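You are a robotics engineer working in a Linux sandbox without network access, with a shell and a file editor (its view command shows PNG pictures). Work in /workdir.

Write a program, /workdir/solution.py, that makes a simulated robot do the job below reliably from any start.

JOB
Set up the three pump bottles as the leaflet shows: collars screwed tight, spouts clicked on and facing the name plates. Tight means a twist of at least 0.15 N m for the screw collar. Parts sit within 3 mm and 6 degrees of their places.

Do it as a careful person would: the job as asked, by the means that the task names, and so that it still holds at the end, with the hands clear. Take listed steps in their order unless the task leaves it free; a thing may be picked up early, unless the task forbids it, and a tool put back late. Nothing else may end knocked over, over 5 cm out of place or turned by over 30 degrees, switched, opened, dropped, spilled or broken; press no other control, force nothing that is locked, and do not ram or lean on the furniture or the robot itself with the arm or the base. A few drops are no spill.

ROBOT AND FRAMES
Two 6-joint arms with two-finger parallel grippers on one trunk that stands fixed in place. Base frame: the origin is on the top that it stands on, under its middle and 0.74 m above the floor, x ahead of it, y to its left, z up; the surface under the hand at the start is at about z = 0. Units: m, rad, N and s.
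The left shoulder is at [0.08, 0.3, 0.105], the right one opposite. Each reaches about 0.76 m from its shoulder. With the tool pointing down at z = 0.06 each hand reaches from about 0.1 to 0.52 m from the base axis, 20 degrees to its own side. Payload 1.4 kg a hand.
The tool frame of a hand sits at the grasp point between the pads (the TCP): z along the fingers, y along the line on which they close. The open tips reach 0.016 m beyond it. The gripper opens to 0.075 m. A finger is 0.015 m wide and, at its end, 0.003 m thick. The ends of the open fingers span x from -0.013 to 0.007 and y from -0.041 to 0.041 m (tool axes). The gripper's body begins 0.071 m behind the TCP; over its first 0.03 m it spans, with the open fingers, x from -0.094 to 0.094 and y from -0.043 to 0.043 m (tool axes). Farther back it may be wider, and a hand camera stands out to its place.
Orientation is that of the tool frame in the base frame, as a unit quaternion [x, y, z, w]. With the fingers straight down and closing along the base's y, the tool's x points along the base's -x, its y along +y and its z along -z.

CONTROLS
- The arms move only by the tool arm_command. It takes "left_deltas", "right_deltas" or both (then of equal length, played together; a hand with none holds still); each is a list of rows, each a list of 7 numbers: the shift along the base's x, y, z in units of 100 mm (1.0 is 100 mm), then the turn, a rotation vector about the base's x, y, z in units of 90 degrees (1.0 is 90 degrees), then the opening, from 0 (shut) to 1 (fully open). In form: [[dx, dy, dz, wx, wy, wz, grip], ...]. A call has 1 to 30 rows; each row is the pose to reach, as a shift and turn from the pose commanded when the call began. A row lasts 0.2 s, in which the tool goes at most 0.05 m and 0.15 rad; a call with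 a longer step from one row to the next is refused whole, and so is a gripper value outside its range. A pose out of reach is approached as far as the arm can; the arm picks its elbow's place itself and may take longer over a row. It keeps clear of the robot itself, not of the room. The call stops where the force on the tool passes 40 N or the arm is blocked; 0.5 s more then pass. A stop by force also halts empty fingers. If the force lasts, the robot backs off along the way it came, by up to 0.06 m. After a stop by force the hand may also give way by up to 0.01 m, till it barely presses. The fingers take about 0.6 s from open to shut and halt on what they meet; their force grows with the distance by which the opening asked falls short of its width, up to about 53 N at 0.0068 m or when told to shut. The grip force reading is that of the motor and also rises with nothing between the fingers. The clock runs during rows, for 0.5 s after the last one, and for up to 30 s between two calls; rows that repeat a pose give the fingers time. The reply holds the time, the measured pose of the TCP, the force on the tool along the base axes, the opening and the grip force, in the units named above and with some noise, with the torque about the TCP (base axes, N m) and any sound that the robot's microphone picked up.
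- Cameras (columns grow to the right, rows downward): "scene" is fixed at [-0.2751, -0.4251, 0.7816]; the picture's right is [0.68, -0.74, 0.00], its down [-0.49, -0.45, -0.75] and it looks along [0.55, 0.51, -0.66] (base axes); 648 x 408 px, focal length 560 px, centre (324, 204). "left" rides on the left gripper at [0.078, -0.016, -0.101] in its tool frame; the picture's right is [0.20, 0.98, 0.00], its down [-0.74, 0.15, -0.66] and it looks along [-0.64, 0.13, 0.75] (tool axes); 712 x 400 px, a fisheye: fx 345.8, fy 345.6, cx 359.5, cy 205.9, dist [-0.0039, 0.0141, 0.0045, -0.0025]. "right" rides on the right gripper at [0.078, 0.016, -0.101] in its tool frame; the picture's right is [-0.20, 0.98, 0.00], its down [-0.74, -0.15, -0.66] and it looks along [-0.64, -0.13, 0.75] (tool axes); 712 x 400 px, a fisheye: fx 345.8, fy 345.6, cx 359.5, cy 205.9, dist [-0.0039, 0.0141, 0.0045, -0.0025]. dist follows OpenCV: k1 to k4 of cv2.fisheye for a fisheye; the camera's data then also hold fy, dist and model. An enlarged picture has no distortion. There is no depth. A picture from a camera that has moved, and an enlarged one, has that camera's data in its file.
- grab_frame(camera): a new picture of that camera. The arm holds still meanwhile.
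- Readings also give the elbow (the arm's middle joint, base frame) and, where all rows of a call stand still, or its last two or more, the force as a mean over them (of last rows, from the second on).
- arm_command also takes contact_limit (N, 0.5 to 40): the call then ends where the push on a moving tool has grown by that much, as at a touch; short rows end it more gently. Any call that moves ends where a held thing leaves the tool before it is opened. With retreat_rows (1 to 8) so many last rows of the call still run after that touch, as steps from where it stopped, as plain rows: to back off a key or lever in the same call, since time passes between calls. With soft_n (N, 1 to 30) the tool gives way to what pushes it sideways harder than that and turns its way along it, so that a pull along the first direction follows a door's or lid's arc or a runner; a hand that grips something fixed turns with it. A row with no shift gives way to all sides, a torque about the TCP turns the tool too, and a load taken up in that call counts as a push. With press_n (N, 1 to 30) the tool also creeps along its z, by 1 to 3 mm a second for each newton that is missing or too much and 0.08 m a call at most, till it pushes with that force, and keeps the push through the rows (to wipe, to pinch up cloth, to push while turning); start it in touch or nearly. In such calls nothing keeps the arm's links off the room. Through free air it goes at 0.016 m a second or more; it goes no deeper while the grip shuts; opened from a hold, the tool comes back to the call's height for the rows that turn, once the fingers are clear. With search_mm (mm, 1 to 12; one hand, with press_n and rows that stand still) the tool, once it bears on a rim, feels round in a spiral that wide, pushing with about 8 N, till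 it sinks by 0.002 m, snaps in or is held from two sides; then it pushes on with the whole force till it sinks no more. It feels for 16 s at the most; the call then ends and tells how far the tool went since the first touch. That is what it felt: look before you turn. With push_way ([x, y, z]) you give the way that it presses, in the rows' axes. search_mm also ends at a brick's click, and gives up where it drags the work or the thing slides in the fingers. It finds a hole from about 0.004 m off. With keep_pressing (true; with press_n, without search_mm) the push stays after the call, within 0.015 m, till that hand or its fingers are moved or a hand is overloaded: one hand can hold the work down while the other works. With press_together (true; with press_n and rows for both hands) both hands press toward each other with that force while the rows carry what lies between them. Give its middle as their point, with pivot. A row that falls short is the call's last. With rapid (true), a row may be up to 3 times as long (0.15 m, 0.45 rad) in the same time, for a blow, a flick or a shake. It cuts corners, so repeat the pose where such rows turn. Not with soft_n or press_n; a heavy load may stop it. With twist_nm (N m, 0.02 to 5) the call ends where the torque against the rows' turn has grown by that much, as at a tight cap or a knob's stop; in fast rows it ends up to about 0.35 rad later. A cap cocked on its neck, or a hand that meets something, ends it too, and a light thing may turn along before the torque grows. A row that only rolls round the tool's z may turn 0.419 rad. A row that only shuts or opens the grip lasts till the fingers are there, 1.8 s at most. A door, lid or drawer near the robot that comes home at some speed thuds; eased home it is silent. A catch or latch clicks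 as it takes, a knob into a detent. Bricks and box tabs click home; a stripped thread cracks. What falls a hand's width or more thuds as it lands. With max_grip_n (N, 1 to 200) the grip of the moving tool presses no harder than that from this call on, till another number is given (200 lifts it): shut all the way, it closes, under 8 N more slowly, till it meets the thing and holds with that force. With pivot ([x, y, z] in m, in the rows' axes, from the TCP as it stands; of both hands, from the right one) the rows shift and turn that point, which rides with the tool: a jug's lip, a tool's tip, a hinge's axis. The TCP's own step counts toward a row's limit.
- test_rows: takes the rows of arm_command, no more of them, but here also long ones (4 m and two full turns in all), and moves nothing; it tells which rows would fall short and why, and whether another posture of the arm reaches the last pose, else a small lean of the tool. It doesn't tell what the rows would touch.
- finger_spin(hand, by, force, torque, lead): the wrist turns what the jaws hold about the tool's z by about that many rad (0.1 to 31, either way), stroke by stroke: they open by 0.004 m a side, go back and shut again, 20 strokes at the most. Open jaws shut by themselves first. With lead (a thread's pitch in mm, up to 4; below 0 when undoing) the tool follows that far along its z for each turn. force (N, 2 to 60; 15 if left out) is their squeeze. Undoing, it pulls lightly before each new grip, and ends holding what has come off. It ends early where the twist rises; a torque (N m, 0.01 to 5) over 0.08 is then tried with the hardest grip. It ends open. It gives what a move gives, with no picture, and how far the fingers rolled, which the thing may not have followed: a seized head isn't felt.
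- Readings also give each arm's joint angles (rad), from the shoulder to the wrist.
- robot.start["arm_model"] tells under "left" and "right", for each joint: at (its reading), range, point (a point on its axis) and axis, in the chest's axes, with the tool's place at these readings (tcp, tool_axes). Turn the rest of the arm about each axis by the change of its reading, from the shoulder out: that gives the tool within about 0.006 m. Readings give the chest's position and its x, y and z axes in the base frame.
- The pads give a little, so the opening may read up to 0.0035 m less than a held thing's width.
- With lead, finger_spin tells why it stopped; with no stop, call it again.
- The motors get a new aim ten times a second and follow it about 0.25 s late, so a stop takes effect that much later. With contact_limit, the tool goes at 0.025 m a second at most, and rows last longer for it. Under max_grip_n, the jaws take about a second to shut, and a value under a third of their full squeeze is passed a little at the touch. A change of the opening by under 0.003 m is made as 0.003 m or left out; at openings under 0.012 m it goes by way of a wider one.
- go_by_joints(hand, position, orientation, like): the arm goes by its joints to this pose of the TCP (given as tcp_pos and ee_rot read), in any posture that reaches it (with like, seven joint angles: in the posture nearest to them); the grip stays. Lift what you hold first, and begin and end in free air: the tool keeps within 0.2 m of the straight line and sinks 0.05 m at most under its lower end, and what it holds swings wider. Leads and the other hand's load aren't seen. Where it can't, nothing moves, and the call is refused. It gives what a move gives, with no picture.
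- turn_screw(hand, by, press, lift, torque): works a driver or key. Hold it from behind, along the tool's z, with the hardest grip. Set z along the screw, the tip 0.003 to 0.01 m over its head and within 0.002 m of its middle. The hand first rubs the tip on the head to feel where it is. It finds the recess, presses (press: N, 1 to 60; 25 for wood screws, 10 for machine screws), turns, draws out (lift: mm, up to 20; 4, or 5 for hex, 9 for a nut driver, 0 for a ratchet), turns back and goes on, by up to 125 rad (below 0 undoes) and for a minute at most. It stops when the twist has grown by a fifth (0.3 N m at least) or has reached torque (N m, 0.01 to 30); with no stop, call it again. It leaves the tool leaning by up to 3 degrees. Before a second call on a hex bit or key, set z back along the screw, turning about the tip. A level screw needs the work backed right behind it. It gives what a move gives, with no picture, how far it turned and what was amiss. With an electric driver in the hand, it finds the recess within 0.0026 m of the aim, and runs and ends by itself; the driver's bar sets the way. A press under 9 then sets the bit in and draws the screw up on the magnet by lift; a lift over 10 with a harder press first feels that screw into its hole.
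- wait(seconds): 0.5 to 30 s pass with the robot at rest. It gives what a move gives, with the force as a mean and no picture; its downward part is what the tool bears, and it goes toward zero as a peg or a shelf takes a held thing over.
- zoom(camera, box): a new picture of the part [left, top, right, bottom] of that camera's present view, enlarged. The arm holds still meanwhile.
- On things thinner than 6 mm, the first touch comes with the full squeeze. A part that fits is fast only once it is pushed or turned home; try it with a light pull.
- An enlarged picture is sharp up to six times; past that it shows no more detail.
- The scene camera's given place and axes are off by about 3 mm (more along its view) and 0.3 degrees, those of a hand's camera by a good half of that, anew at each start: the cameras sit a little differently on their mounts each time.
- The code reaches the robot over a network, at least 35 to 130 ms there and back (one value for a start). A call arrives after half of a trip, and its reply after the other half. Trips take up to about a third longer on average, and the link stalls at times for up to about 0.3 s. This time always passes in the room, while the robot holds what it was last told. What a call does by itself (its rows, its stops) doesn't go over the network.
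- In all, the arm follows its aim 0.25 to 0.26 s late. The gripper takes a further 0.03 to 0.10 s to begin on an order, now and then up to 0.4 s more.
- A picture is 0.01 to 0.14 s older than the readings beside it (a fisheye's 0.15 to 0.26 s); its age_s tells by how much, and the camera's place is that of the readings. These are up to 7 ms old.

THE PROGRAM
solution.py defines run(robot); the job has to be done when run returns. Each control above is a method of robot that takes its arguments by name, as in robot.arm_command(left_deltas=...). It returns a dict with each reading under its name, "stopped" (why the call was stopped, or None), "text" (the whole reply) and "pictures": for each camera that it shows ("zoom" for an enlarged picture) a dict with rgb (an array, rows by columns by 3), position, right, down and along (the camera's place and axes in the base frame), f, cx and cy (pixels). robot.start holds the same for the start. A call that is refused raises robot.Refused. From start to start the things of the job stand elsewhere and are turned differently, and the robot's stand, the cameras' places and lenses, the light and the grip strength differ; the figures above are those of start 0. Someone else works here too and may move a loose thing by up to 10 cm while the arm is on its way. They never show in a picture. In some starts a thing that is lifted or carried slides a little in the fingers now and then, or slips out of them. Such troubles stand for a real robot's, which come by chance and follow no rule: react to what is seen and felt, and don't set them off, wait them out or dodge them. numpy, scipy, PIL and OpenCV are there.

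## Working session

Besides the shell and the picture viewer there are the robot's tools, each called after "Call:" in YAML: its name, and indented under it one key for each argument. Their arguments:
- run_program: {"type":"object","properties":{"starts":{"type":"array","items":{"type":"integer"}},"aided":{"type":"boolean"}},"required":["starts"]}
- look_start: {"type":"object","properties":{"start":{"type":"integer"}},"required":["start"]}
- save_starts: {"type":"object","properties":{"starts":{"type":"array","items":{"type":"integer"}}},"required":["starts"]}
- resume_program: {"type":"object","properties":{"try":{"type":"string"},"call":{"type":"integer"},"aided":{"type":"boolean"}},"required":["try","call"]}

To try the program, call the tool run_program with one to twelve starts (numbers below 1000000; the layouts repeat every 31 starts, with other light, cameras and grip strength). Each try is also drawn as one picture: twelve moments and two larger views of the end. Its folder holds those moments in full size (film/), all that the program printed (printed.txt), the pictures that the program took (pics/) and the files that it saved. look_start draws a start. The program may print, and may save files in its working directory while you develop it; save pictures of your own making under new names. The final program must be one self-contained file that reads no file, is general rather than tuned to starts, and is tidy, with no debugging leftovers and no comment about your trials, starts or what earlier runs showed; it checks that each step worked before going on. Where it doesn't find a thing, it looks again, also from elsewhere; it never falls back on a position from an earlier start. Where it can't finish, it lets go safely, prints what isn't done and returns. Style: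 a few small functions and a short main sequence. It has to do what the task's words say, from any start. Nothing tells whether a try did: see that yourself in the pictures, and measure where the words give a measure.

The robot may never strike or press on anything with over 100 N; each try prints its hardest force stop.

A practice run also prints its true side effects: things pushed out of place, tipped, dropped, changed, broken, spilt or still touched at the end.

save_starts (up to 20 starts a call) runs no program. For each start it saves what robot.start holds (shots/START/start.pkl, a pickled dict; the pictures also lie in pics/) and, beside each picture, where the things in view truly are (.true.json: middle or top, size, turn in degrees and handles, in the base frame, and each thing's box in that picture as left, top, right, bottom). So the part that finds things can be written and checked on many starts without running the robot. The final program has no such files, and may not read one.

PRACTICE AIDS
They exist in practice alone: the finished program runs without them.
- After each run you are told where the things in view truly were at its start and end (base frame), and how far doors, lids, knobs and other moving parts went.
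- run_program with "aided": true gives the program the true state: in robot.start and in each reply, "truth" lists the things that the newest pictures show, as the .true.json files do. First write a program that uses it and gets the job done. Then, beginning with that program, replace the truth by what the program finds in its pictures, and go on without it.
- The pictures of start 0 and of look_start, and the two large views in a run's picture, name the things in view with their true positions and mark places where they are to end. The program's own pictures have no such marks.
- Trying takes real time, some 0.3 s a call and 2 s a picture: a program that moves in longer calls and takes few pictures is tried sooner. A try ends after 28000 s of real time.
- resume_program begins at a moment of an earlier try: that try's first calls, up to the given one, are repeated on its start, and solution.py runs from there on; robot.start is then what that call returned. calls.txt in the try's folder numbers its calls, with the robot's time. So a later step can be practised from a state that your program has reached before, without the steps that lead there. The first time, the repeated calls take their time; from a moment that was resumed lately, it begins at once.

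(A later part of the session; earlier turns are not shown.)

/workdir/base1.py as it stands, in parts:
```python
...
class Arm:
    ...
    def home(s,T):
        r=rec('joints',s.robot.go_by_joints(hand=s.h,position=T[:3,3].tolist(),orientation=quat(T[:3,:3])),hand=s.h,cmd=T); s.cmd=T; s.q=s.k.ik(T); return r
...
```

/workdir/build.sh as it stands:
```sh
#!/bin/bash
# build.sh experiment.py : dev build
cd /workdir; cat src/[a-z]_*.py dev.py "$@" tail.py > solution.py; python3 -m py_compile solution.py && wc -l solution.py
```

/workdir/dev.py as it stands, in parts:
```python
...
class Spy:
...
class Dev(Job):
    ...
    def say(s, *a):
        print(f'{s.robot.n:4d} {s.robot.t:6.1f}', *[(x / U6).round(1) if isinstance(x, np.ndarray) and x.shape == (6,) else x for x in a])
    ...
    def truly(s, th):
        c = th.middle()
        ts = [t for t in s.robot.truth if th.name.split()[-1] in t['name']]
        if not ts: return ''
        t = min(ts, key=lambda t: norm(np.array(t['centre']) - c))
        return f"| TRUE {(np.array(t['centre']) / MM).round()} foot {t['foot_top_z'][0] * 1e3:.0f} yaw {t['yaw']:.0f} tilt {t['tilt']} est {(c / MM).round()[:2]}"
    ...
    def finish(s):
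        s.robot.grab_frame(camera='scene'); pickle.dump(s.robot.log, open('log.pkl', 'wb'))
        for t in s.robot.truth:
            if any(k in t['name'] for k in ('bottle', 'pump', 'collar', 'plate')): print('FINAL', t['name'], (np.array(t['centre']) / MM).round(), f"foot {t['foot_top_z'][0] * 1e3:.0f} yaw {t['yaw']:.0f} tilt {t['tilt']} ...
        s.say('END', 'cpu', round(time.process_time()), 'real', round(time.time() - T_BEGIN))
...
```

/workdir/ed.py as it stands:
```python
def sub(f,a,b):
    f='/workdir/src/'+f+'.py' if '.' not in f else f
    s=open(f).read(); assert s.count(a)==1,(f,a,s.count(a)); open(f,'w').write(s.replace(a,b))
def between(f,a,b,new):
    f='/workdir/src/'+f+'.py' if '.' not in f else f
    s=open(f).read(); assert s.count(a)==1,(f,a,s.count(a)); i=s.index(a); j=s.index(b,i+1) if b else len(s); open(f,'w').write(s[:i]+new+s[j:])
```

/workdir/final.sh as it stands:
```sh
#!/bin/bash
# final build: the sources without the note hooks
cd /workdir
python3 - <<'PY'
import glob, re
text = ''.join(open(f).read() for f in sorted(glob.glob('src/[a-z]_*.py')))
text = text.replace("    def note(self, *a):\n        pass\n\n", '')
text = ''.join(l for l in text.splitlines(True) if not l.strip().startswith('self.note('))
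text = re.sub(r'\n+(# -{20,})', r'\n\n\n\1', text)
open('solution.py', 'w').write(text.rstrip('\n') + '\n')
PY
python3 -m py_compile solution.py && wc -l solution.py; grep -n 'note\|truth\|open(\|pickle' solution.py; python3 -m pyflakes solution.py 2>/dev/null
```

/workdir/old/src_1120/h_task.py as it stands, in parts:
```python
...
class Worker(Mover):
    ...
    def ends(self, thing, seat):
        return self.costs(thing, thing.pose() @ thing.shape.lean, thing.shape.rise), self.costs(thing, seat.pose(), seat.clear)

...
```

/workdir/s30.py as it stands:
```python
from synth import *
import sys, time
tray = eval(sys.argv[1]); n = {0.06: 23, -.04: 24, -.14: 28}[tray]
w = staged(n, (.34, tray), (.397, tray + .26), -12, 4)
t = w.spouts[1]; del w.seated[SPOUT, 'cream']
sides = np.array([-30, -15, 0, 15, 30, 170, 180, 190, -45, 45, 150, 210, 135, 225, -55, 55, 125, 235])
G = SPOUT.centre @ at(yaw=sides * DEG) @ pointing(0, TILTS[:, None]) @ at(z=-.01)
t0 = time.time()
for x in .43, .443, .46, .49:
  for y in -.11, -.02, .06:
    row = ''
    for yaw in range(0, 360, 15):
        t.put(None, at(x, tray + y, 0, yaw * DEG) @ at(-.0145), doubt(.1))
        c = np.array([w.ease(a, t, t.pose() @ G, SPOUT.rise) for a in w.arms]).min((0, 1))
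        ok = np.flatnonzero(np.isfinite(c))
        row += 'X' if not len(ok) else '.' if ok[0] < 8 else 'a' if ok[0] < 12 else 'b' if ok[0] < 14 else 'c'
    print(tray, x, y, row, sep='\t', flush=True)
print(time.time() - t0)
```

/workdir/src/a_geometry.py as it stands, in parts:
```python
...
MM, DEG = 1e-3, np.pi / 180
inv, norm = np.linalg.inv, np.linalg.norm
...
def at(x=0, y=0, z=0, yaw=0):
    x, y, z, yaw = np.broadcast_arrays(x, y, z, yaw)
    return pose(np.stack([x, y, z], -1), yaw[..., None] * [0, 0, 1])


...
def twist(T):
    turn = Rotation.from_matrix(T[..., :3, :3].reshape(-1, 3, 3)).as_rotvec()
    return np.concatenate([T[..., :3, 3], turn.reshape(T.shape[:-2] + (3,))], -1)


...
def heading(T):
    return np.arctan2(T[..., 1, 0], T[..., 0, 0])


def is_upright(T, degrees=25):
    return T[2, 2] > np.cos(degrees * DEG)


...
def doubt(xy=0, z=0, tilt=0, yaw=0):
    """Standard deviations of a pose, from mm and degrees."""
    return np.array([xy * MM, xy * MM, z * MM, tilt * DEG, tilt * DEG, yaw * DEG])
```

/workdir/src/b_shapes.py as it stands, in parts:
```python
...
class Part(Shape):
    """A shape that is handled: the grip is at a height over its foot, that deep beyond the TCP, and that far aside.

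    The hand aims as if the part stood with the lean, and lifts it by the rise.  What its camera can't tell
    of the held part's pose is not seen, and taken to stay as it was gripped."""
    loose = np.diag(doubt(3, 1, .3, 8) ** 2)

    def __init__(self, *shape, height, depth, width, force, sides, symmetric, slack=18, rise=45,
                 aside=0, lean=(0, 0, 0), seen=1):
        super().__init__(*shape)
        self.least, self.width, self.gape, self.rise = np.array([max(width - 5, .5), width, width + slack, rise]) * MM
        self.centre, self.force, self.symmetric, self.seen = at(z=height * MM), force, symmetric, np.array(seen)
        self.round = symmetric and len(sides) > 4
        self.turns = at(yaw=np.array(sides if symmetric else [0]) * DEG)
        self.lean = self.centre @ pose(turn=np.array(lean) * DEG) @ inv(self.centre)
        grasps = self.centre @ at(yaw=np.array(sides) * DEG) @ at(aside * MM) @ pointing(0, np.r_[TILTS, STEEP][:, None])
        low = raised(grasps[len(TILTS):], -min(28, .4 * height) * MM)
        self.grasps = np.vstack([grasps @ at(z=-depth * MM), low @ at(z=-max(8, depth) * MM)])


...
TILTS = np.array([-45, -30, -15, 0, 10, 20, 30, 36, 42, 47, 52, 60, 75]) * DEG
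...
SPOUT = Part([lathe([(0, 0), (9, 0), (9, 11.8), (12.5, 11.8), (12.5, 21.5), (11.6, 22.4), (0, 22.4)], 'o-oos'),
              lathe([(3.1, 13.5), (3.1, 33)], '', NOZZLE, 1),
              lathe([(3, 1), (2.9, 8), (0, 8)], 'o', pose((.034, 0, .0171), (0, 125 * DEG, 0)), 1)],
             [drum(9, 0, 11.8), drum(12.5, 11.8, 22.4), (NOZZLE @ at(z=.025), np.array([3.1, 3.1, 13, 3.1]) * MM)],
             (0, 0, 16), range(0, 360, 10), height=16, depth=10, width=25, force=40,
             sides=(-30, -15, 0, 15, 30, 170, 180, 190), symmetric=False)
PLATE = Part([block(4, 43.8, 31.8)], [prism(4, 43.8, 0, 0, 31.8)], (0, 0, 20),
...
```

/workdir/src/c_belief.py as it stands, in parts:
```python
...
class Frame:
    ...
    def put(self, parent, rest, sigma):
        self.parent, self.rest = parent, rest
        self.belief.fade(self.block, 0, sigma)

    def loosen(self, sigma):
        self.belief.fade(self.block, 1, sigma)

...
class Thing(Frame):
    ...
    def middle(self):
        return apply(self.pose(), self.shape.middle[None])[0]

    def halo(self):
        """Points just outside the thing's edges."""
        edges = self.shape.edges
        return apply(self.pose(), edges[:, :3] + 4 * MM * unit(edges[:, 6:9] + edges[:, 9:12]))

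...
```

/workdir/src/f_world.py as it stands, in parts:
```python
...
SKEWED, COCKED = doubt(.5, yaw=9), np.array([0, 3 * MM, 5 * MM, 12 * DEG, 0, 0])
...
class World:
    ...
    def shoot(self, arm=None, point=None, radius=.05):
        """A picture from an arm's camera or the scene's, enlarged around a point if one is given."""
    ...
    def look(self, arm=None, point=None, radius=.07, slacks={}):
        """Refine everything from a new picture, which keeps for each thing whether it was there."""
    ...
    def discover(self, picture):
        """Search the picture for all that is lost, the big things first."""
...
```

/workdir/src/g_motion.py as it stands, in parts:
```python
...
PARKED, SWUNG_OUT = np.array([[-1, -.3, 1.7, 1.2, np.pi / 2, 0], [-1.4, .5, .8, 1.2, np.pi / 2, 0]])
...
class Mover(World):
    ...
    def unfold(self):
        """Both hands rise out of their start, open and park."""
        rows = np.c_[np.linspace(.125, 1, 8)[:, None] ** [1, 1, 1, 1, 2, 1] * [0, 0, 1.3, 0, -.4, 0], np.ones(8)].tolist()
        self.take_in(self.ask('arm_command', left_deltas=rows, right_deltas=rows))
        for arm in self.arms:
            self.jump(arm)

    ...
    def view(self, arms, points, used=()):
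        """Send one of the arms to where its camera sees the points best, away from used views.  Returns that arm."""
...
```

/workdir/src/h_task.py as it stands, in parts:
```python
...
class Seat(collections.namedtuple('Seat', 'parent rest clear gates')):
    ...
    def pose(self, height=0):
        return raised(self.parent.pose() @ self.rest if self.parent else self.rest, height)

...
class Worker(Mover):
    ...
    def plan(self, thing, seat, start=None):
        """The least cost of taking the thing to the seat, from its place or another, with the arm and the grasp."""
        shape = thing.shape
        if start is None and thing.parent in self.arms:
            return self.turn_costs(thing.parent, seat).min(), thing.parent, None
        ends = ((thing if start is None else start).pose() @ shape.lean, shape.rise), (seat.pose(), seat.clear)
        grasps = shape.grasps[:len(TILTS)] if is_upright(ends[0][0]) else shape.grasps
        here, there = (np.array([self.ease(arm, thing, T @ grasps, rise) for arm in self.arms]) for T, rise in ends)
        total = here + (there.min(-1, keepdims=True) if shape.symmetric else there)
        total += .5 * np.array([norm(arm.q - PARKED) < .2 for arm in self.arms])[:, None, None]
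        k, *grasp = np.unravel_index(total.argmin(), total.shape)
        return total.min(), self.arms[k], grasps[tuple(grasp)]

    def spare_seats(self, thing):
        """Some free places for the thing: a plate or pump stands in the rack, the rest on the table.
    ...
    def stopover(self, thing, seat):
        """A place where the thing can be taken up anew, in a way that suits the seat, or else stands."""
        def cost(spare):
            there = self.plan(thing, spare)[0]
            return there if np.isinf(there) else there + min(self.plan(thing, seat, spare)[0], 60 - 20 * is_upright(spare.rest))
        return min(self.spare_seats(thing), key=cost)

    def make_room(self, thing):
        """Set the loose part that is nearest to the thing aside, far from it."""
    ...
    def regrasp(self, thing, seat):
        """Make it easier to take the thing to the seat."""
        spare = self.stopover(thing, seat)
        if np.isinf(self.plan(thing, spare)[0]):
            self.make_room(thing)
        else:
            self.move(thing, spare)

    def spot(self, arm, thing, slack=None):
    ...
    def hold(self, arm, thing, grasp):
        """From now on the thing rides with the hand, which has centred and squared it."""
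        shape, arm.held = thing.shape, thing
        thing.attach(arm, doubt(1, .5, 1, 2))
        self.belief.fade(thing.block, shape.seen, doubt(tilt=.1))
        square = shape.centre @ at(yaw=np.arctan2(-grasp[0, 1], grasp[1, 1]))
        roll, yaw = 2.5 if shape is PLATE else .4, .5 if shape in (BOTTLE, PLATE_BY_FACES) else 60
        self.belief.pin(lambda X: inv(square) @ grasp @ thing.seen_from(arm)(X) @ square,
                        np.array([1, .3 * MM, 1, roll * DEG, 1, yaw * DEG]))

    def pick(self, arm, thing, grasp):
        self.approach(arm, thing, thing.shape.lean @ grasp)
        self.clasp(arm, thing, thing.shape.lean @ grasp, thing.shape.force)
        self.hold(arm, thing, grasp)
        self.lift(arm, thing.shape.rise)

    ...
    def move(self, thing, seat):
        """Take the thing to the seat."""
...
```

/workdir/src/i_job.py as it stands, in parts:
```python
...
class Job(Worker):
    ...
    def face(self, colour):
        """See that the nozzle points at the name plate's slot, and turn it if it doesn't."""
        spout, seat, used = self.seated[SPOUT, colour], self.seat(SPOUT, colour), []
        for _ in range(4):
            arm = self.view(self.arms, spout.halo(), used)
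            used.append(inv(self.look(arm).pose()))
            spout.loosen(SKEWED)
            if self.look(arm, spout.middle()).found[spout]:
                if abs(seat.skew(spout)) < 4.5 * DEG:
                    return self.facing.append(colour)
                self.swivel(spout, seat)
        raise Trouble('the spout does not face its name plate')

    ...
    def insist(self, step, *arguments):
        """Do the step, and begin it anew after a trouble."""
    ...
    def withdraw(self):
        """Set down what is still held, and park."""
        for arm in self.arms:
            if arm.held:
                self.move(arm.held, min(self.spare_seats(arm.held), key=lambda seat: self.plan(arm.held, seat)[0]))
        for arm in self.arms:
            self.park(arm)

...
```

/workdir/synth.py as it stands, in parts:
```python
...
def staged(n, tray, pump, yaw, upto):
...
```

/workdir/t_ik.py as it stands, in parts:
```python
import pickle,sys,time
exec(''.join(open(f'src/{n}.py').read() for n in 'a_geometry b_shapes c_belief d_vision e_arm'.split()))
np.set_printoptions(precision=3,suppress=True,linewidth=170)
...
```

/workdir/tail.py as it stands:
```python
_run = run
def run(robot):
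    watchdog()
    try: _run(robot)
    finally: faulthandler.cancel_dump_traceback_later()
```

```bash
cd /workdir && head -5 runs/057_start189/calls.txt | cut -c1-300; wc -l runs/057_start189/calls.txt; ls runs/057_start189 | head; cat runs/057_start189/printed.txt; sed -n 1,94p src/a_geometry.py
```

```text
1 0.1 s grab_frame
2 8.6 s arm_command
3 10.0 s go_by_joints
4 11.4 s go_by_joints
5 11.5 s grab_frame
827 runs/057_start189/calls.txt
calls.txt
film
film.png
pics
printed.txt
solution.py
Trouble: the spout is not where it was
Trouble: arm_command was refused: row 1 steps farther than a row can; nothing moved
Trouble: the spout is not where it was
Trouble: arm_command was refused: row 1 steps farther than a row can; nothing moved
Trouble: the name plate leans
The three pump bottles are set up.
"""Set up three pump bottles in their tray, in the leaflet's order.

The arms are soft and their readings are off by degrees, so the program keeps one Kalman filter over
the cameras, the arms' errors and every part.  It is fed by fitting the parts' edges to pictures.
"""
import collections
import contextlib
import copy
import itertools
from functools import partial

import cv2
import numpy as np
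from scipy.ndimage import minimum_filter1d
from scipy.spatial.transform import Rotation

MM, DEG = 1e-3, np.pi / 180
inv, norm = np.linalg.inv, np.linalg.norm


# ---------------------------------------------------------------- poses (4 x 4, or stacks of them)

def pose(shift=(0, 0, 0), turn=(0, 0, 0)):
    shift, turn = np.broadcast_arrays(np.array(shift, float), np.array(turn, float))
    T = np.zeros(shift.shape[:-1] + (4, 4))
    T[..., :3, :3] = Rotation.from_rotvec(turn.reshape(-1, 3).copy()).as_matrix().reshape(T[..., :3, :3].shape)
    T[..., :3, 3], T[..., 3, 3] = shift, 1
    return T


def at(x=0, y=0, z=0, yaw=0):
    x, y, z, yaw = np.broadcast_arrays(x, y, z, yaw)
    return pose(np.stack([x, y, z], -1), yaw[..., None] * [0, 0, 1])


def moved(d):
    return pose(d[..., :3], d[..., 3:])


def twist(T):
    turn = Rotation.from_matrix(T[..., :3, :3].reshape(-1, 3, 3)).as_rotvec()
    return np.concatenate([T[..., :3, 3], turn.reshape(T.shape[:-2] + (3,))], -1)


def raised(T, height):
    return at(z=height) @ T


def line(poses):
    """Closely spaced poses on the straight lines through these."""
    return np.vstack([a @ moved(np.linspace(0, 1, 16)[:, None] * twist(inv(a) @ b)) for a, b in zip(poses, poses[1:])])


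def resampled(rows, lengths, fractions):
    """The polyline through the rows, whose pieces have these lengths, at fractions of its whole length."""
    marks = np.r_[0, np.cumsum(lengths + 1e-9)]
    return np.array([np.interp(fractions * marks[-1], marks, column) for column in rows.T]).T


def apply(T, points):
    return points @ T[..., :3, :3].swapaxes(-1, -2) + T[..., None, :3, 3]


def placed(T, balls):
    centres = apply(T, balls[:, :3])
    return np.concatenate([centres, np.broadcast_to(balls[:, 3:], centres.shape[:-1] + (1,))], -1)


def lattice(region, step, z=0):
    return np.array(list(itertools.product(*[np.arange(low, high, step) for low, high in zip(*region)], [z])))


def unit(v):
    return v / np.maximum(norm(v, axis=-1, keepdims=True), 1e-12)


def heading(T):
    return np.arctan2(T[..., 1, 0], T[..., 0, 0])


def is_upright(T, degrees=25):
    return T[2, 2] > np.cos(degrees * DEG)


def pointing(yaw, tilt):
    """Tool orientation: fingers down, tilted up toward the direction yaw."""
    return at(yaw=yaw) @ pose(turn=(np.pi - np.asarray(tilt))[..., None] * [0, 1, 0])


def doubt(xy=0, z=0, tilt=0, yaw=0):
    """Standard deviations of a pose, from mm and degrees."""
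    return np.array([xy * MM, xy * MM, z * MM, tilt * DEG, tilt * DEG, yaw * DEG])
```

```bash
cd /workdir && grep -l 'steps farther' runs/*/printed.txt; grep -h '^   \[.*out of reach' runs/0[45]*/printed.txt | cut -c1-420 | tail -8; awk '{t=$2; if (t-p>5.5) print $0, t-p; p=t}' runs/057_start189/calls.txt | awk '$1>480' | head -60 | tr '\n' ';'
```

```text
runs/012_start7/printed.txt
runs/016_start7/printed.txt
runs/035_start11/printed.txt
runs/045_start50/printed.txt
runs/048_start96/printed.txt
runs/057_start188/printed.txt
runs/057_start189/printed.txt
   [671 arm_command] right hand out of reach, approached as far as the arm can: row 2 (row 2: the arm would meet the robot's body; short by 0.002 m and 0.07 rad)
   [672 arm_command] right hand out of reach, approached as far as the arm can: row 2 (row 2: the arm would meet the robot's body; short by 0.001 m and 0.07 rad)
   [674 arm_command] right hand out of reach, approached as far as the arm can: row 2 (row 2: the arm would meet the robot's body; short by 0.001 m and 0.07 rad)
   [675 arm_command] right hand out of reach, approached as far as the arm can: row 2 (row 2: the arm would meet the robot's body; short by 0.001 m and 0.07 rad)
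   [676 arm_command] right hand out of reach, approached as far as the arm can: row 2 (row 2: the arm would meet the robot's body; short by 0.002 m and 0.07 rad)
   [677 arm_command] right hand out of reach, approached as far as the arm can: row 2 (row 2: the arm would meet the robot's body; short by 0.001 m and 0.07 rad)
   [678 arm_command] right hand out of reach, approached as far as the arm can: row 2 (row 2: the arm would meet the robot's body; short by 0.002 m and 0.07 rad)
   [679 arm_command] right hand out of reach, approached as far as the arm can: row 2 (row 2: the arm would meet the robot's body; short by 0.001 m and 0.07 rad)
530 1077.3 s arm_command 6.7;538 1093.4 s arm_command 7.6;602 1188.6 s arm_command 6.1;605 1217.0 s arm_command 27.4;613 1255.6 s arm_command 29.4;623 1280.0 s arm_command 7;633 1300.3 s arm_command 5.6;638 1317.4 s arm_command 8;641 1330.1 s arm_command 7.8;642 1336.2 s arm_command 6.1;655 1359.0 s arm_command 6;679 1399.2 s arm_command 7.7;683 1411.9 s arm_command 6.6;696 1434.5 s arm_command 6.9;712 1458.5 s arm_command 5.9;717 1471.8 s arm_command 5.8;746 1516.2 s arm_command 7.2;761 1543.7 s arm_command 5.9;787 1586.2 s arm_command 7.5;791 1595.5 s arm_command 5.7;802 1617.9 s arm_command 7.3;
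```

View /workdir/runs/057_start189/film.png

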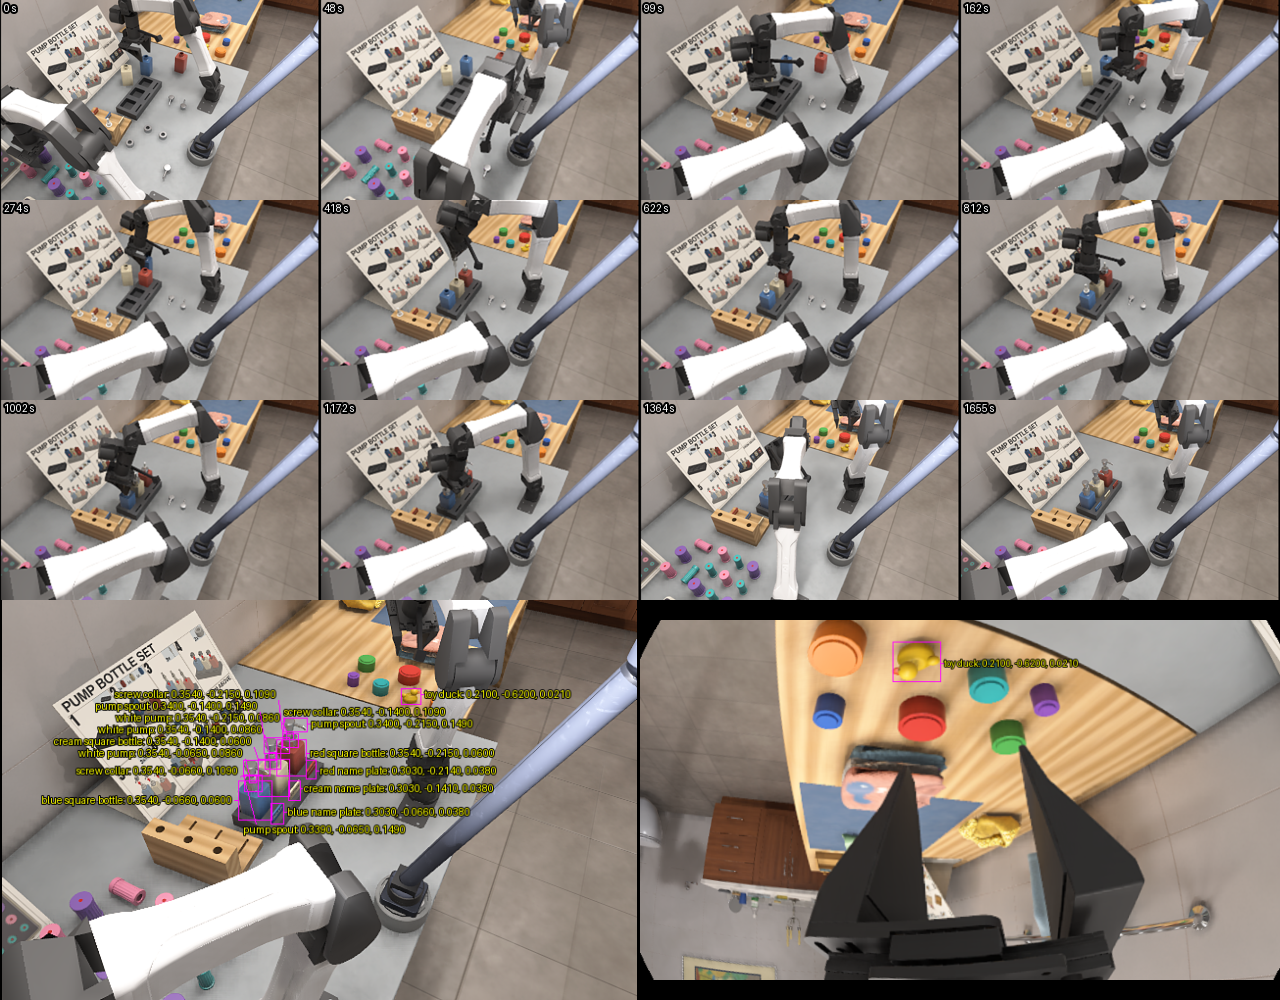

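```bash
cd /workdir && for d in 035_start11 045_start50 048_start96; do grep -B4 -A2 'steps farther' runs/$d/printed.txt | cut -c1-330; echo; done; sed -n 596,625p runs/057_start189/calls.txt | tr '\n' ';'
```

```text
 177  314.3   entered [-569.    17.4  -54.2  -76.   -28.2  -87.9] | TRUE [353. -63.  86.] foot 24 yaw 105 tilt 0 est [-50. 202.]
Trouble: out of reach
 177  314.3   RECOVER ['insist:1478', 'move:1318', 'enter:1266', 'line_up:1254']
       ODD white pump [ 345. -156.  192.] foot 129 yaw 58 tilt 4 off 63
Trouble: arm_command was refused: row 1 steps farther than a row can; nothing moved
 178  314.3   RECOVER ['assemble:1491', 'insist:1477', 'recover:1441', 'send:928']
       ODD white pump [ 345. -156.  192.] foot 129 yaw 58 tilt 4 off 63
Trouble: arm_command was refused: row 1 steps farther than a row can; nothing moved
 179  314.3   RECOVER ['assemble:1491', 'insist:1477', 'recover:1441', 'send:928']
       ODD white pump [ 345. -156.  192.] foot 129 yaw 58 tilt 4 off 63
Trouble: arm_command was refused: row 1 steps farther than a row can; nothing moved
 180  314.3   RECOVER ['assemble:1491', 'insist:1477', 'recover:1441', 'send:928']
       ODD white pump [ 345. -156.  192.] foot 129 yaw 58 tilt 4 off 63
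Trouble: arm_command was refused: row 1 steps farther than a row can; nothing moved
 181  314.3   RECOVER ['assemble:1491', 'insist:1477', 'recover:1441', 'send:928']
       ODD white pump [ 345. -156.  192.] foot 129 yaw 58 tilt 4 off 63
Trouble: arm_command was refused: row 1 steps farther than a row can; nothing moved
 182  314.3   RECOVER ['assemble:1491', 'insist:1477', 'recover:1441', 'send:928']
       ODD white pump [ 345. -156.  192.] foot 129 yaw 58 tilt 4 off 63
Trouble: arm_command was refused: row 1 steps farther than a row can; nothing moved
 183  314.3   RECOVER ['assemble:1491', 'insist:1477', 'recover:1441', 'send:928']
       ODD white pump [ 345. -156.  192.] foot 129 yaw 58 tilt 4 off 63
Trouble: arm_command was refused: row 1 steps farther than a row can; nothing moved
Giving up: arm_command was refused: row 1 steps farther than a row can; nothing moved
 184  314.3 STEP withdraw
 185   look l z [ 0. -0. -0. -0. -0.  0.] fi100 fi93 pu84 ~pu82 pu84
Trouble: no clear way
 185  314.3   RECOVER ['run:1531', 'insist:1478', 'move:1316', 'travel:1044']
       ODD white pump [ 345. -156.  192.] foot 129 yaw 58 tilt 4 off 63
Trouble: arm_command was refused: row 1 steps farther than a row can; nothing moved
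 186  314.3   RECOVER ['run:1531', 'insist:1477', 'recover:1441', 'send:928']
       ODD white pump [ 345. -156.  192.] foot 129 yaw 58 tilt 4 off 63
Trouble: arm_command was refused: row 1 steps farther than a row can; nothing moved
 187  314.3   RECOVER ['run:1531', 'insist:1477', 'recover:1441', 'send:928']
       ODD white pump [ 345. -156.  192.] foot 129 yaw 58 tilt 4 off 63
Trouble: arm_command was refused: row 1 steps farther than a row can; nothing moved
 188  314.3   RECOVER ['run:1531', 'insist:1477', 'recover:1441', 'send:928']
       ODD white pump [ 345. -156.  192.] foot 129 yaw 58 tilt 4 off 63
Trouble: arm_command was refused: row 1 steps farther than a row can; nothing moved
 189  314.3   RECOVER ['run:1531', 'insist:1477', 'recover:1441', 'send:928']
       ODD white pump [ 345. -156.  192.] foot 129 yaw 58 tilt 4 off 63
Trouble: arm_command was refused: row 1 steps farther than a row can; nothing moved
 190  314.3   RECOVER ['run:1531', 'insist:1477', 'recover:1441', 'send:928']
       ODD white pump [ 345. -156.  192.] foot 129 yaw 58 tilt 4 off 63
Trouble: arm_command was refused: row 1 steps farther than a row can; nothing moved
 191  314.3   RECOVER ['run:1531', 'insist:1477', 'recover:1441', 'send:928']
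       ODD white pump [ 345. -156.  192.] foot 129 yaw 58 tilt 4 off 63
Trouble: arm_command was refused: row 1 steps farther than a row can; nothing moved
Not done: pump (cream), collar (blue), collar (cream), collar (red), spout (blue), spout (cream), spout (red), name plate (blue), name plate (cream), name plate (red), tightening (blue), tightening (cream), tightening (red)
FINAL blue square bottle [354. -64.  60.] foot 8 yaw -180 tilt 0

 559 1071.8   SITS spout [-0.   0.1 -0.3  0.2  0.2 -0.1] | TRUE [ 211. -217.   11.] foot 0 yaw -152 tilt 0 est [ 220. -226.]
 559 1071.8 PICK spout [ 220. -226.   -0.] right tilt 30 cpu 240
   [560 arm_command] right hand out of reach, approached as far as the arm can: row 21 (row 21: the arm would meet the robot's body; short by 0.001 m and 0.07 rad)
 561 1078.2   ARRIVED OFF 26 right
Trouble: arm_command was refused: row 1 steps farther than a row can; nothing moved
 561 1078.2   RECOVER ['pick:1319', 'travel:1104', 'pass_to:1109', 'send:988']
 563 1081.6 PICK spout [ 220. -226.   -0.] right tilt 30 cpu 241

Trouble: the spout does not click on
Trouble: something is in the way
Trouble: arm_command was refused: row 1 steps farther than a row can; nothing moved
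Trouble: arm_command was refused: row 1 steps farther than a row can; nothing moved
Trouble: arm_command was refused: row 1 steps farther than a row can; nothing moved
Trouble: arm_command was refused: row 1 steps farther than a row can; nothing moved
Trouble: arm_command was refused: row 1 steps farther than a row can; nothing moved
Trouble: arm_command was refused: row 1 steps farther than a row can; nothing moved
Giving up: arm_command was refused: row 1 steps farther than a row can; nothing moved
Trouble: the spout has slipped
Trouble: arm_command was refused: row 1 steps farther than a row can; nothing moved
Trouble: arm_command was refused: row 1 steps farther than a row can; nothing moved
Trouble: arm_command was refused: row 1 steps farther than a row can; nothing moved
Trouble: arm_command was refused: row 1 steps farther than a row can; nothing moved
Trouble: arm_command was refused: row 1 steps farther than a row can; nothing moved
Trouble: arm_command was refused: row 1 steps farther than a row can; nothing moved
Trouble: arm_command was refused: row 1 steps farther than a row can; nothing moved
Not done: spout (blue), spout (cream), name plate (blue), name plate (cream), name plate (red)

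596 1176.0 s arm_command;597 1177.8 s arm_command;598 1179.1 s arm_command;599 1180.1 s arm_command;600 1182.5 s arm_command;601 1182.5 s grab_frame;602 1188.6 s arm_command;603 1188.6 s grab_frame;604 1189.6 s zoom;605 1217.0 s arm_command;606 1217.1 s grab_frame;607 1217.8 s zoom;608 1219.8 s arm_command;609 1221.0 s arm_command;610 1222.2 s arm_command;611 1225.2 s arm_command;612 1226.2 s arm_command;613 1255.6 s arm_command;614 1256.5 s go_by_joints;615 1261.5 s arm_command;616 1265.4 s arm_command;617 1265.5 s grab_frame;618 1266.2 s zoom;619 1267.8 s arm_command;620 1268.9 s arm_command;621 1272.0 s arm_command;622 1273.0 s arm_command;623 1280.0 s arm_command;624 1280.8 s go_by_joints;625 1284.8 s arm_command;
```

```bash
cd /workdir && grep -A1 'range(0, 360, 10), height=16' old/src_052/b_shapes.py; python3 - <<'PY'
from ed import *
sub('b_shapes', '''    of the held part's pose is not seen, and taken to stay as it was gripped."""''',
'''    of the held part's pose is not seen, and taken to stay as it was gripped.  From the rough sides, worst last,
    the shutting fingers may turn it, so they only serve to set it down elsewhere."""''')
sub('b_shapes', '''aside=0, lean=(0, 0, 0), seen=1):''', '''aside=0, lean=(0, 0, 0), seen=1, rough=()):''')
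sub('b_shapes', '''        grasps = self.centre @ at(yaw=np.array(sides) * DEG) @ at''', '''        self.roughness = np.r_[np.zeros(len(sides)), 6 + 2 * np.arange(len(rough))]
        grasps = self.centre @ at(yaw=np.r_[sides, rough] * DEG) @ at''')
sub('b_shapes', '''170, 180, 190), symmetric=False)''', '''170, 180, 190), rough=(-45, 45, 155, 205, -55, 55, 140, 220), symmetric=False)''')
sub('h_task', '''        grasps = shape.grasps[:len(TILTS)] if is_upright(ends[0][0]) else shape.grasps
''', '''        sides = (shape.roughness == 0) | (seat.parent is None)
        grasps = shape.grasps[:len(TILTS) if is_upright(ends[0][0]) else None, sides]
''')
sub('h_task', '''if shape.symmetric else there)
''', '''if shape.symmetric else there) + shape.roughness[sides]
''')
PY
sed -i 's/-45, 45, 150, 210, 135, 225, -55, 55, 125, 235/-45, 45, 155, 205, -55, 55, 140, 220/' s30.py
cat > s31.py <<'PY'
from synth import *
w = staged(23, (.34, .06), (.397, .32), -12, 4)
t = w.spouts[1]; del w.seated[SPOUT, 'cream']
t.put(None, at(.443, .037, 0, -169 * DEG) @ at(-.0145), doubt(.1))
for a in w.arms: a.q = a.command = PARKED
seat = w.seat(SPOUT, 'cream'); t0 = time.time()
print(w.plan(t, seat)[0]); sp = w.stopover(t, seat); print(time.time() - t0, sp.pose()[:3, 3], heading(sp.pose()) / DEG)
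c, a, g = w.plan(t, sp); print(c, a.name, twist(g) / DEG, np.argwhere((abs(SPOUT.grasps - g) < 1e-9).all((-1, -2))), w.plan(t, seat, sp)[0])
PY
timeout 300 python3 s30.py 0.06 > /tmp/s30_a.txt & timeout 300 python3 s31.py; wait; cat /tmp/s30_a.txt
```

```text
             (0, 0, 16), range(0, 360, 10), height=16, depth=10, width=25, force=40,
             sides=(-30, -15, 0, 15, 30, 150, 165, 180, 195, 210), symmetric=False)
inf
35.55605411529541 [0.22 0.15 0.  ] -157.59653679775548
18.81606500693566 left [ -0.11  -0.16   1.46 -74.69 143.47  13.17] [[ 5 13]] 2.315508629045139
0.06	0.43	-0.11	........................
0.06	0.43	-0.02	..........abXa..........
0.06	0.43	0.06	a..........aba.........b
0.06	0.443	-0.11	...........a............
0.06	0.443	-0.02	..........abcb..........
0.06	0.443	0.06	a..........aa...........
0.06	0.46	-0.11	...........a............
0.06	0.46	-0.02	a.........abXba.......ab
0.06	0.46	0.06	a..........aa...........
0.06	0.49	-0.11	......................a.
0.06	0.49	-0.02	a..........a...........a
0.06	0.49	0.06	...........a............
39.349411725997925
```

```bash
cd /workdir && sed -n 1,97p src/c_belief.py
```

```text
# ---------------------------------------------------------------- the Kalman filter

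class Belief:
    """Mean x and covariance P of all errors.  A pose is a function of x, or of a stack X of such."""

    def __init__(self):
        self.x, self.P = np.zeros(0), np.zeros((0, 0))

    def add(self, sigma):
        block = slice(len(self.x), len(self.x) + len(sigma))
        self.x, self.P = np.pad(self.x, (0, len(sigma))), np.pad(self.P, (0, len(sigma)))
        self.fade(block, 0, sigma)
        return block

    def fade(self, block, keep, sigma):
        self.x[block] *= keep
        self.P[block] *= np.c_[keep]
        self.P[:, block] *= keep
        self.P[block, block] += np.diag(np.square(sigma))

    def linear(self, function):
        """The pose at the mean, and how its twist changes with x."""
        T = function(self.x + 1e-6 * np.eye(len(self.x) + 1, len(self.x), -1))
        return T[0], twist(inv(T[0]) @ T[1:]).T / 1e-6

    def fuse(self, J, H, b):
        """Take in a measurement of J dx, given as information matrix H and vector b."""
        gain = self.P @ J.T @ inv(np.eye(len(H)) + H @ J @ self.P @ J.T)
        self.x = self.x + gain @ b
        P = self.P - gain @ H @ J @ self.P
        self.P = (P + P.T) / 2

    def pin(self, function, sigma):
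        """Take in that the pose is the identity, to within sigma."""
        T, J = self.linear(function)
        H = np.diag(1 / np.square(sigma))
        self.fuse(J, H, H @ twist(inv(T)))


class Frame:
    """An uncertain pose that rides on a parent (None: the table).  Its errors turn about the pivot."""

    def __init__(self, belief, parent, rest, sigma, pivot=np.eye(4)):
        self.belief, self.block, self.pivot = belief, belief.add(sigma), pivot
        self.parent, self.rest = parent, rest

    def pose(self, X=None):
        T = self.rest @ self.pivot @ moved((self.belief.x if X is None else X)[..., self.block]) @ inv(self.pivot)
        return T if self.parent is None else self.parent.pose(X) @ T

    def seen_from(self, other):
        return self.pose if other is None else lambda X=None: inv(other.pose(X)) @ self.pose(X)

    def put(self, parent, rest, sigma):
        self.parent, self.rest = parent, rest
        self.belief.fade(self.block, 0, sigma)

    def loosen(self, sigma):
        self.belief.fade(self.block, 1, sigma)

    def attach(self, parent, sigma):
        """Change the parent and keep the pose."""
        rest, J = self.belief.linear(lambda X: self.seen_from(parent)(X) @ self.pivot)
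        change = np.eye(J.shape[1])
        change[self.block] = J
        self.belief.P = change @ self.belief.P @ change.T
        self.belief.x[self.block] = 0
        self.parent, self.rest = parent, rest @ inv(self.pivot)
        self.loosen(sigma)


class Thing(Frame):
    def __init__(self, belief, name, shape, parent=None):
        super().__init__(belief, parent, None, doubt(.1), shape.centre)
        self.name, self.tints, self.misses = name, [], 0
        self.kind = self.shape = self.sought = shape

    def known(self):
        return self.rest is not None and (not isinstance(self.parent, Thing) or self.parent.known())

    def base(self):
        """What stands on the table: the thing itself, or the one that bears it."""
        return self.parent.base() if isinstance(self.parent, Thing) else self

    def middle(self):
        return apply(self.pose(), self.shape.middle[None])[0]

    def halo(self):
        """Points just outside the thing's edges."""
        edges = self.shape.edges
        return apply(self.pose(), edges[:, :3] + 4 * MM * unit(edges[:, 6:9] + edges[:, 9:12]))

    def solids(self):
        T = self.pose()
        return [(T @ place, size) for place, size in self.shape.solids]
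```

```bash
cd /workdir && python3 - <<'PY'
from ed import *
sub('b_shapes', '''rough=(-45, 45, 155, 205, -55, 55, 140, 220)''', '''rough=(-45, 45, 152, 208, -58, 58, 135, 225)''')
sub('h_task', '''        """From now on the thing rides with the hand, which has centred and squared it."""
        shape, arm.held = thing.shape, thing
''', '''        """From now on the thing rides with the hand, which has centred and squared it, and pushed a nozzle out of its way."""
        shape, arm.held, side = thing.shape, thing, np.arctan2(-grasp[0, 1], grasp[1, 1])
''')
sub('h_task', '''at(yaw=np.arctan2(-grasp[0, 1], grasp[1, 1]))''', '''at(yaw=side)''')
sub('h_task', '''roll * DEG, 1, yaw * DEG]))
''', '''roll * DEG, 1, yaw * DEG]))
        if shape is SPOUT:
            slant, free = np.arctan(np.tan(side)), (48 if np.cos(side) > 0 else 19) * DEG
            pushed = slant - np.clip(slant, -free, free)
            thing.rest = thing.rest @ at(yaw=pushed)
            thing.loosen(doubt(yaw=abs(pushed) / DEG / 3))
''')
PY
cat > x28.py <<'PY'


def run(robot):
    job = Dev(Spy(robot))
    try:
        job.discover(job.shoot()); job.unfold(); job.insist(job.survey)
        R = SPOUT.roughness.copy()
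        ks = [(13, 14, 15), (12, 15, 14), (10, 14, 9)][int(round((.06 - job.home[1, 3]) / .1)) % 3]
        for t, k in zip(job.spouts, ks):
            SPOUT.roughness = np.where(np.arange(16) == k, 1, 1000.)
            seat = min(job.spare_seats(t)[:20], key=lambda s: job.plan(t, s)[0])
            job.say('ROUGH', k, job.plan(t, seat)[0], heading(seat.pose()) / DEG + 90)
            job.insist(job.move, t, seat)
            job.say('AFTER', heading(t.pose()) / DEG + 90, job.truly(t))
            SPOUT.roughness = R
        job.withdraw()
    except Exception:
        traceback.print_exc(file=sys.stdout)
    job.finish()
    print('-' + ' ' * 3000 + '-')
PY
./build.sh x28.py
```

```text
1945 solution.py
```

Call:
run_program:
  starts: [23,24]
  aided: true

```text
start 23: the program ran to its end; ended at 186 s after 84 calls; force stops 0; side effects: none; picture: runs/058_start23/film.png
truly, at the start (base frame, m): blue square bottle middle [0.207, -0.067, 0.052], turned 124.0 degrees; white pump middle [0.458, 0.307, 0.072], turned 78.0 degrees; blue name plate middle [0.382, 0.25, 0.024], turned -102.0 degrees; cream square bottle middle [0.346, -0.205, 0.052], turned 51.0 degrees; white pump middle [0.397, 0.32, 0.072], turned 78.0 degrees; cream name plate middle [0.322, 0.263, 0.024], turned -102.0 degrees; red square bottle middle [0.122, -0.061, 0.052], turned 128.0 degrees; white pump middle [0.337, 0.333, 0.072], turned 78.0 degrees; red name plate middle [0.443, 0.237, 0.024], turned -102.0 degrees; screw collar middle [0.152, 0.192, 0.008], turned 39.0 degrees; pump spout middle [0.252, 0.112, 0.011], turned 9.0 degrees; screw collar middle [0.444, 0.126, 0.008], turned 28.0 degrees; pump spout middle [0.287, -0.094, 0.011], turned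 75.0 degrees; screw collar middle [0.133, 0.076, 0.008], turned 53.0 degrees; pump spout middle [0.443, 0.037, 0.011], turned -79.0 degrees; drying rack middle [0.388, 0.279, 0.049], turned 78.0 degrees
truly, at the end (base frame, m): blue square bottle middle [0.207, -0.067, 0.052], turned 124.0 degrees; white pump middle [0.458, 0.307, 0.072], turned 78.0 degrees; blue name plate middle [0.382, 0.25, 0.024], turned -102.0 degrees; cream square bottle middle [0.346, -0.205, 0.052], turned 51.0 degrees; white pump middle [0.397, 0.32, 0.072], turned 78.0 degrees; cream name plate middle [0.322, 0.263, 0.024], turned -102.0 degrees; white pump middle [0.337, 0.333, 0.072], turned 78.0 degrees; red name plate middle [0.443, 0.237, 0.024], turned -102.0 degrees; screw collar middle [0.152, 0.192, 0.008], turned 39.0 degrees; pump spout middle [0.167, -0.197, 0.011], turned -55.0 degrees; screw collar middle [0.444, 0.126, 0.008], turned 28.0 degrees; pump spout middle [0.228, 0.039, 0.011], turned 34.0 degrees; screw collar middle [0.133, 0.076, 0.008], turned 53.0 degrees; pump spout middle [0.214, 0.275, 0.011], turned 95.0 degrees; large hair roller middle [0.235, 0.545, 0.031], turned 90.0 degrees; small hair roller middle [0.235, 0.478, 0.031], turned 90.0 degrees
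                                                                                                                                                                                                                                                                                                                                                                                                                                                                                                                                                                                                                                                                                                                                                                                                                                                                                                                                                                                                                                                                                                                                                                                                                                                                                                                                                                                                                                                                                                                                                                                                                                                                                                                                                                                                                                                                                                                                                                                                                                                                                                                                                                                                                                                                                                                                                                                                                                                                                                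                                                                                                  -

start 24: the program ran to its end; ended at 187 s after 85 calls; force stops 0; side effects: none; picture: runs/058_start24/film.png
truly, at the start (base frame, m): blue square bottle middle [0.274, -0.248, 0.052], turned -99.0 degrees; white pump middle [0.446, 0.221, 0.072], turned 96.0 degrees; blue name plate middle [0.391, 0.143, 0.024], turned -84.0 degrees; cream square bottle middle [0.438, -0.209, 0.052], turned 171.0 degrees; white pump middle [0.384, 0.214, 0.072], turned 96.0 degrees; cream name plate middle [0.329, 0.136, 0.024], turned -84.0 degrees; red square bottle middle [0.448, -0.32, 0.052], turned -97.0 degrees; white pump middle [0.322, 0.208, 0.072], turned 96.0 degrees; red name plate middle [0.453, 0.149, 0.024], turned -84.0 degrees; screw collar middle [0.163, 0.176, 0.008], turned -26.0 degrees; pump spout middle [0.241, 0.172, 0.011], turned 101.0 degrees; screw collar middle [0.201, -0.115, 0.008], turned 157.0 degrees; pump spout middle [0.467, 0.013, 0.011], turned -123.0 degrees; screw collar middle [0.236, 0.058, 0.008], turned 26.0 degrees; pump spout middle [0.139, -0.113, 0.011], turned 148.0 degrees; medium hair roller middle [0.363, 0.311, 0.031], turned 90.0 degrees
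truly, at the end (base frame, m): blue square bottle middle [0.274, -0.248, 0.052], turned -99.0 degrees; white pump middle [0.446, 0.221, 0.072], turned 96.0 degrees; blue name plate middle [0.391, 0.143, 0.024], turned -84.0 degrees; cream square bottle middle [0.438, -0.209, 0.052], turned 171.0 degrees; white pump middle [0.384, 0.214, 0.072], turned 96.0 degrees; cream name plate middle [0.329, 0.136, 0.024], turned -84.0 degrees; red square bottle middle [0.448, -0.32, 0.052], turned -97.0 degrees; white pump middle [0.322, 0.208, 0.072], turned 96.0 degrees; red name plate middle [0.453, 0.149, 0.024], turned -84.0 degrees; screw collar middle [0.163, 0.176, 0.008], turned -26.0 degrees; pump spout middle [0.154, 0.093, 0.011], turned 92.0 degrees; screw collar middle [0.201, -0.115, 0.008], turned 157.0 degrees; pump spout middle [0.165, -0.026, 0.011], turned -99.0 degrees; screw collar middle [0.236, 0.058, 0.008], turned 26.0 degrees; pump spout middle [0.185, -0.217, 0.011], turned 145.0 degrees; toy duck middle [0.21, -0.52, 0.021], turned -60.0 degrees
                                                                                                                                                                                                                                                                                                                                                                                                                                                                                                                                                                                                                                                                                                                                                                                                                                                                                                                                                                                                                                                                                                                                                                                                                                                                                                                                                                    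                                                                                                                                                                                                                                                                                                                                                                                                                                                                                                                                                                                                                                                                                                                                                                                                                                                                                                                                                                                                                                                                                                                                                                                                                              -
```

```bash
cd /workdir; for d in runs/058_*; do echo $d; grep 'ROUGH\|AFTER\|Trouble\|clasp\|SLID\|lowered\|Error' $d/printed.txt | cut -c1-170; done
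```

```text
runs/058_start23
  26   51.3 ROUGH 13 4.565563411481243 95.87916802342828
  33   79.2   clasp [-0.5  0.1 -0.  -0.1  0.1  0.1] w 24.9
  41   97.2   lowered [-0.6  0.7  0.7  0.2  0.6 -0.2] lag [ 0.6  0.2  1.2 -1.2 -0.5 -0.1] F [0. 1. 6.] w 24.7
  45  102.3 AFTER 95.88126887149491 | TRUE [214. 275.  11.] foot 0 yaw 95 tilt 0 est [199. 272.]
  45  102.3 ROUGH 14 2.7141490576799905 -55.70875364069141
  55  128.0   clasp [-2.9  1.6 -1.2 -0.5 -0.7 -0.6] w 24.5
  57  130.1   SLID spout [-1.2  0.1  0.5  0.2 -1.1 25.6] | TRUE [251. 114.  56.] foot 45 yaw 10 tilt 0 est [248. 128.]
  62  140.8   lowered [ 1.3 -0.3 -1.2 -0.1 -0.2  0.3] lag [-0.5  0.5  0.6 -0.7  0.6 -0.6] F [-1.  1.  3.] w 24.5
  65  144.8 AFTER -53.998296329820164 | TRUE [ 167. -197.   11.] foot 0 yaw -55 tilt 0 est [ 178. -189.]
  65  144.8 ROUGH 15 1001.0706283805276 22.34906391402332
  71  162.4   clasp [ 0.4 -0.   0.6  0.3  0.2  0.3] w 24.3
  78  174.8   lowered [ 1.5 -0.   0.4 -0.  -0.4 -0. ] lag [ 0.4  1.2  0.7 -0.9  0.5  0.6] F [ 1. -1.  4.] w 24.3
  82  178.7 AFTER 23.34579516379621 | TRUE [228.  39.  11.] foot 0 yaw 34 tilt 0 est [219.  51.]
runs/058_start24
  25   53.1 ROUGH 12 3.519174597497493 261.34626562598066
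  35   79.7   clasp [-0.8 -0.3  0.3  0.3  0.2  0.2] w 24.8
  42   92.0   lowered [ 0.1  0.1  0.8  0.   0.2 -0.1] lag [ 0.2  0.9  0.9 -1.  -1.2  0.3] F [ 1. -0.  3.] w 24.8
  45   96.2 AFTER 260.7328888029633 | TRUE [165. -26.  11.] foot 0 yaw -99 tilt 0 est [176. -21.]
  45   96.2 ROUGH 15 1.850840417742289 91.55167778289022
  54  123.3   clasp [-0.7  0.9  0.6 -0.4  0.4  0.2] w 24.6
  56  125.8   SLID spout [ -1.4  -0.9  -0.7   0.4  -0.7 -25.9] | TRUE [240. 173.  55.] foot 44 yaw 101 tilt 0 est [220. 176.]
  61  134.1   lowered [-0.8 -0.1  0.1 -0.3  0.3  0.1] lag [ 0.4  0.8  0.7 -0.4 -0.2  0.4] F [2. 0. 3.] w 24.6
  64  138.6 AFTER 92.21224784231069 | TRUE [154.  93.  11.] foot 0 yaw 92 tilt 0 est [135.  99.]
  64  138.6 ROUGH 14 1000.7264003726934 146.63530880969944
  72  162.3   clasp [ 1.7  0.9  0.9 -0.3  0.1  0.1] w 24.6
  79  173.4   lowered [-2.1  1.1  0.2  0.6  0.6 -0.4] lag [-0.4  0.6  0.9 -1.3 -0.6  0.6] F [-2.  2.  5.] w 24.6
  83  179.0 AFTER 147.96298052617823 | TRUE [ 185. -217.   11.] foot 0 yaw 145 tilt 0 est [ 175. -222.]
```

```bash
cd /workdir && python3 - <<'PY'
from ed import *
sub('b_shapes', '''152, 208, -58, 58, 135, 225)''', '''152, 208, 135, 225, -58, 58)''')
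sub('h_task', '''        """From now on the thing rides with the hand, which has centred and squared it, and pushed a nozzle out of its way."""
        shape, arm.held, side = thing.shape, thing, np.arctan2(-grasp[0, 1], grasp[1, 1])
''', '''        """From now on the thing rides with the hand, which has centred and squared it."""
        shape, arm.held = thing.shape, thing
''')
sub('h_task', '''at(yaw=side)''', '''at(yaw=np.arctan2(-grasp[0, 1], grasp[1, 1]))''')
sub('h_task', '''        if shape is SPOUT:
            slant, free = np.arctan(np.tan(side)), (48 if np.cos(side) > 0 else 19) * DEG
            pushed = slant - np.clip(slant, -free, free)
            thing.rest = thing.rest @ at(yaw=pushed)
            thing.loosen(doubt(yaw=abs(pushed) / DEG / 3))
''', '')
sub('h_task', '''            self.make_room(thing)
        else:
            self.move(thing, spare)
''', '''            return self.make_room(thing)
        self.move(thing, spare)
        if thing.shape is SPOUT:
            self.gauge(thing, [])

    def gauge(self, thing, used):
        """Measure anew how the thing is turned, from a view that then counts as used.  True if it showed."""
        arm = self.view(self.arms, thing.halo(), used)
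        used.append(inv(self.look(arm).pose()))
        thing.loosen(SKEWED)
        return self.look(arm, thing.middle()).found[thing]
''')
sub('i_job', '''            arm = self.view(self.arms, spout.halo(), used)
            used.append(inv(self.look(arm).pose()))
            spout.loosen(SKEWED)
            if self.look(arm, spout.middle()).found[spout]:
''', '''            if self.gauge(spout, used):
''')
PY
./final.sh; ls runs/057_start178; grep -n 'zoom\|grab' runs/057_start178/calls.txt | tail -3; tail -3 runs/057_start178/calls.txt; ls runs | grep -c .; du -sh runs; df -h /workdir | tail -1
```

```text
1761 solution.py
447:        """Take note of what may hide things."""
calls.txt
film
film.png
pics
printed.txt
solution.py
627:627 1234.3 s grab_frame
629:629 1239.0 s grab_frame
630:630 1240.2 s zoom
645 1342.8 s arm_command
646 1356.4 s arm_command
647 1374.2 s arm_command
180
17G	runs
/dev/vda        252G   19G   63G  24% /
```

```bash
cd /workdir && cp solution.py old/final_059.py; cp -r src old/src_059
```

```text
(no output)
```

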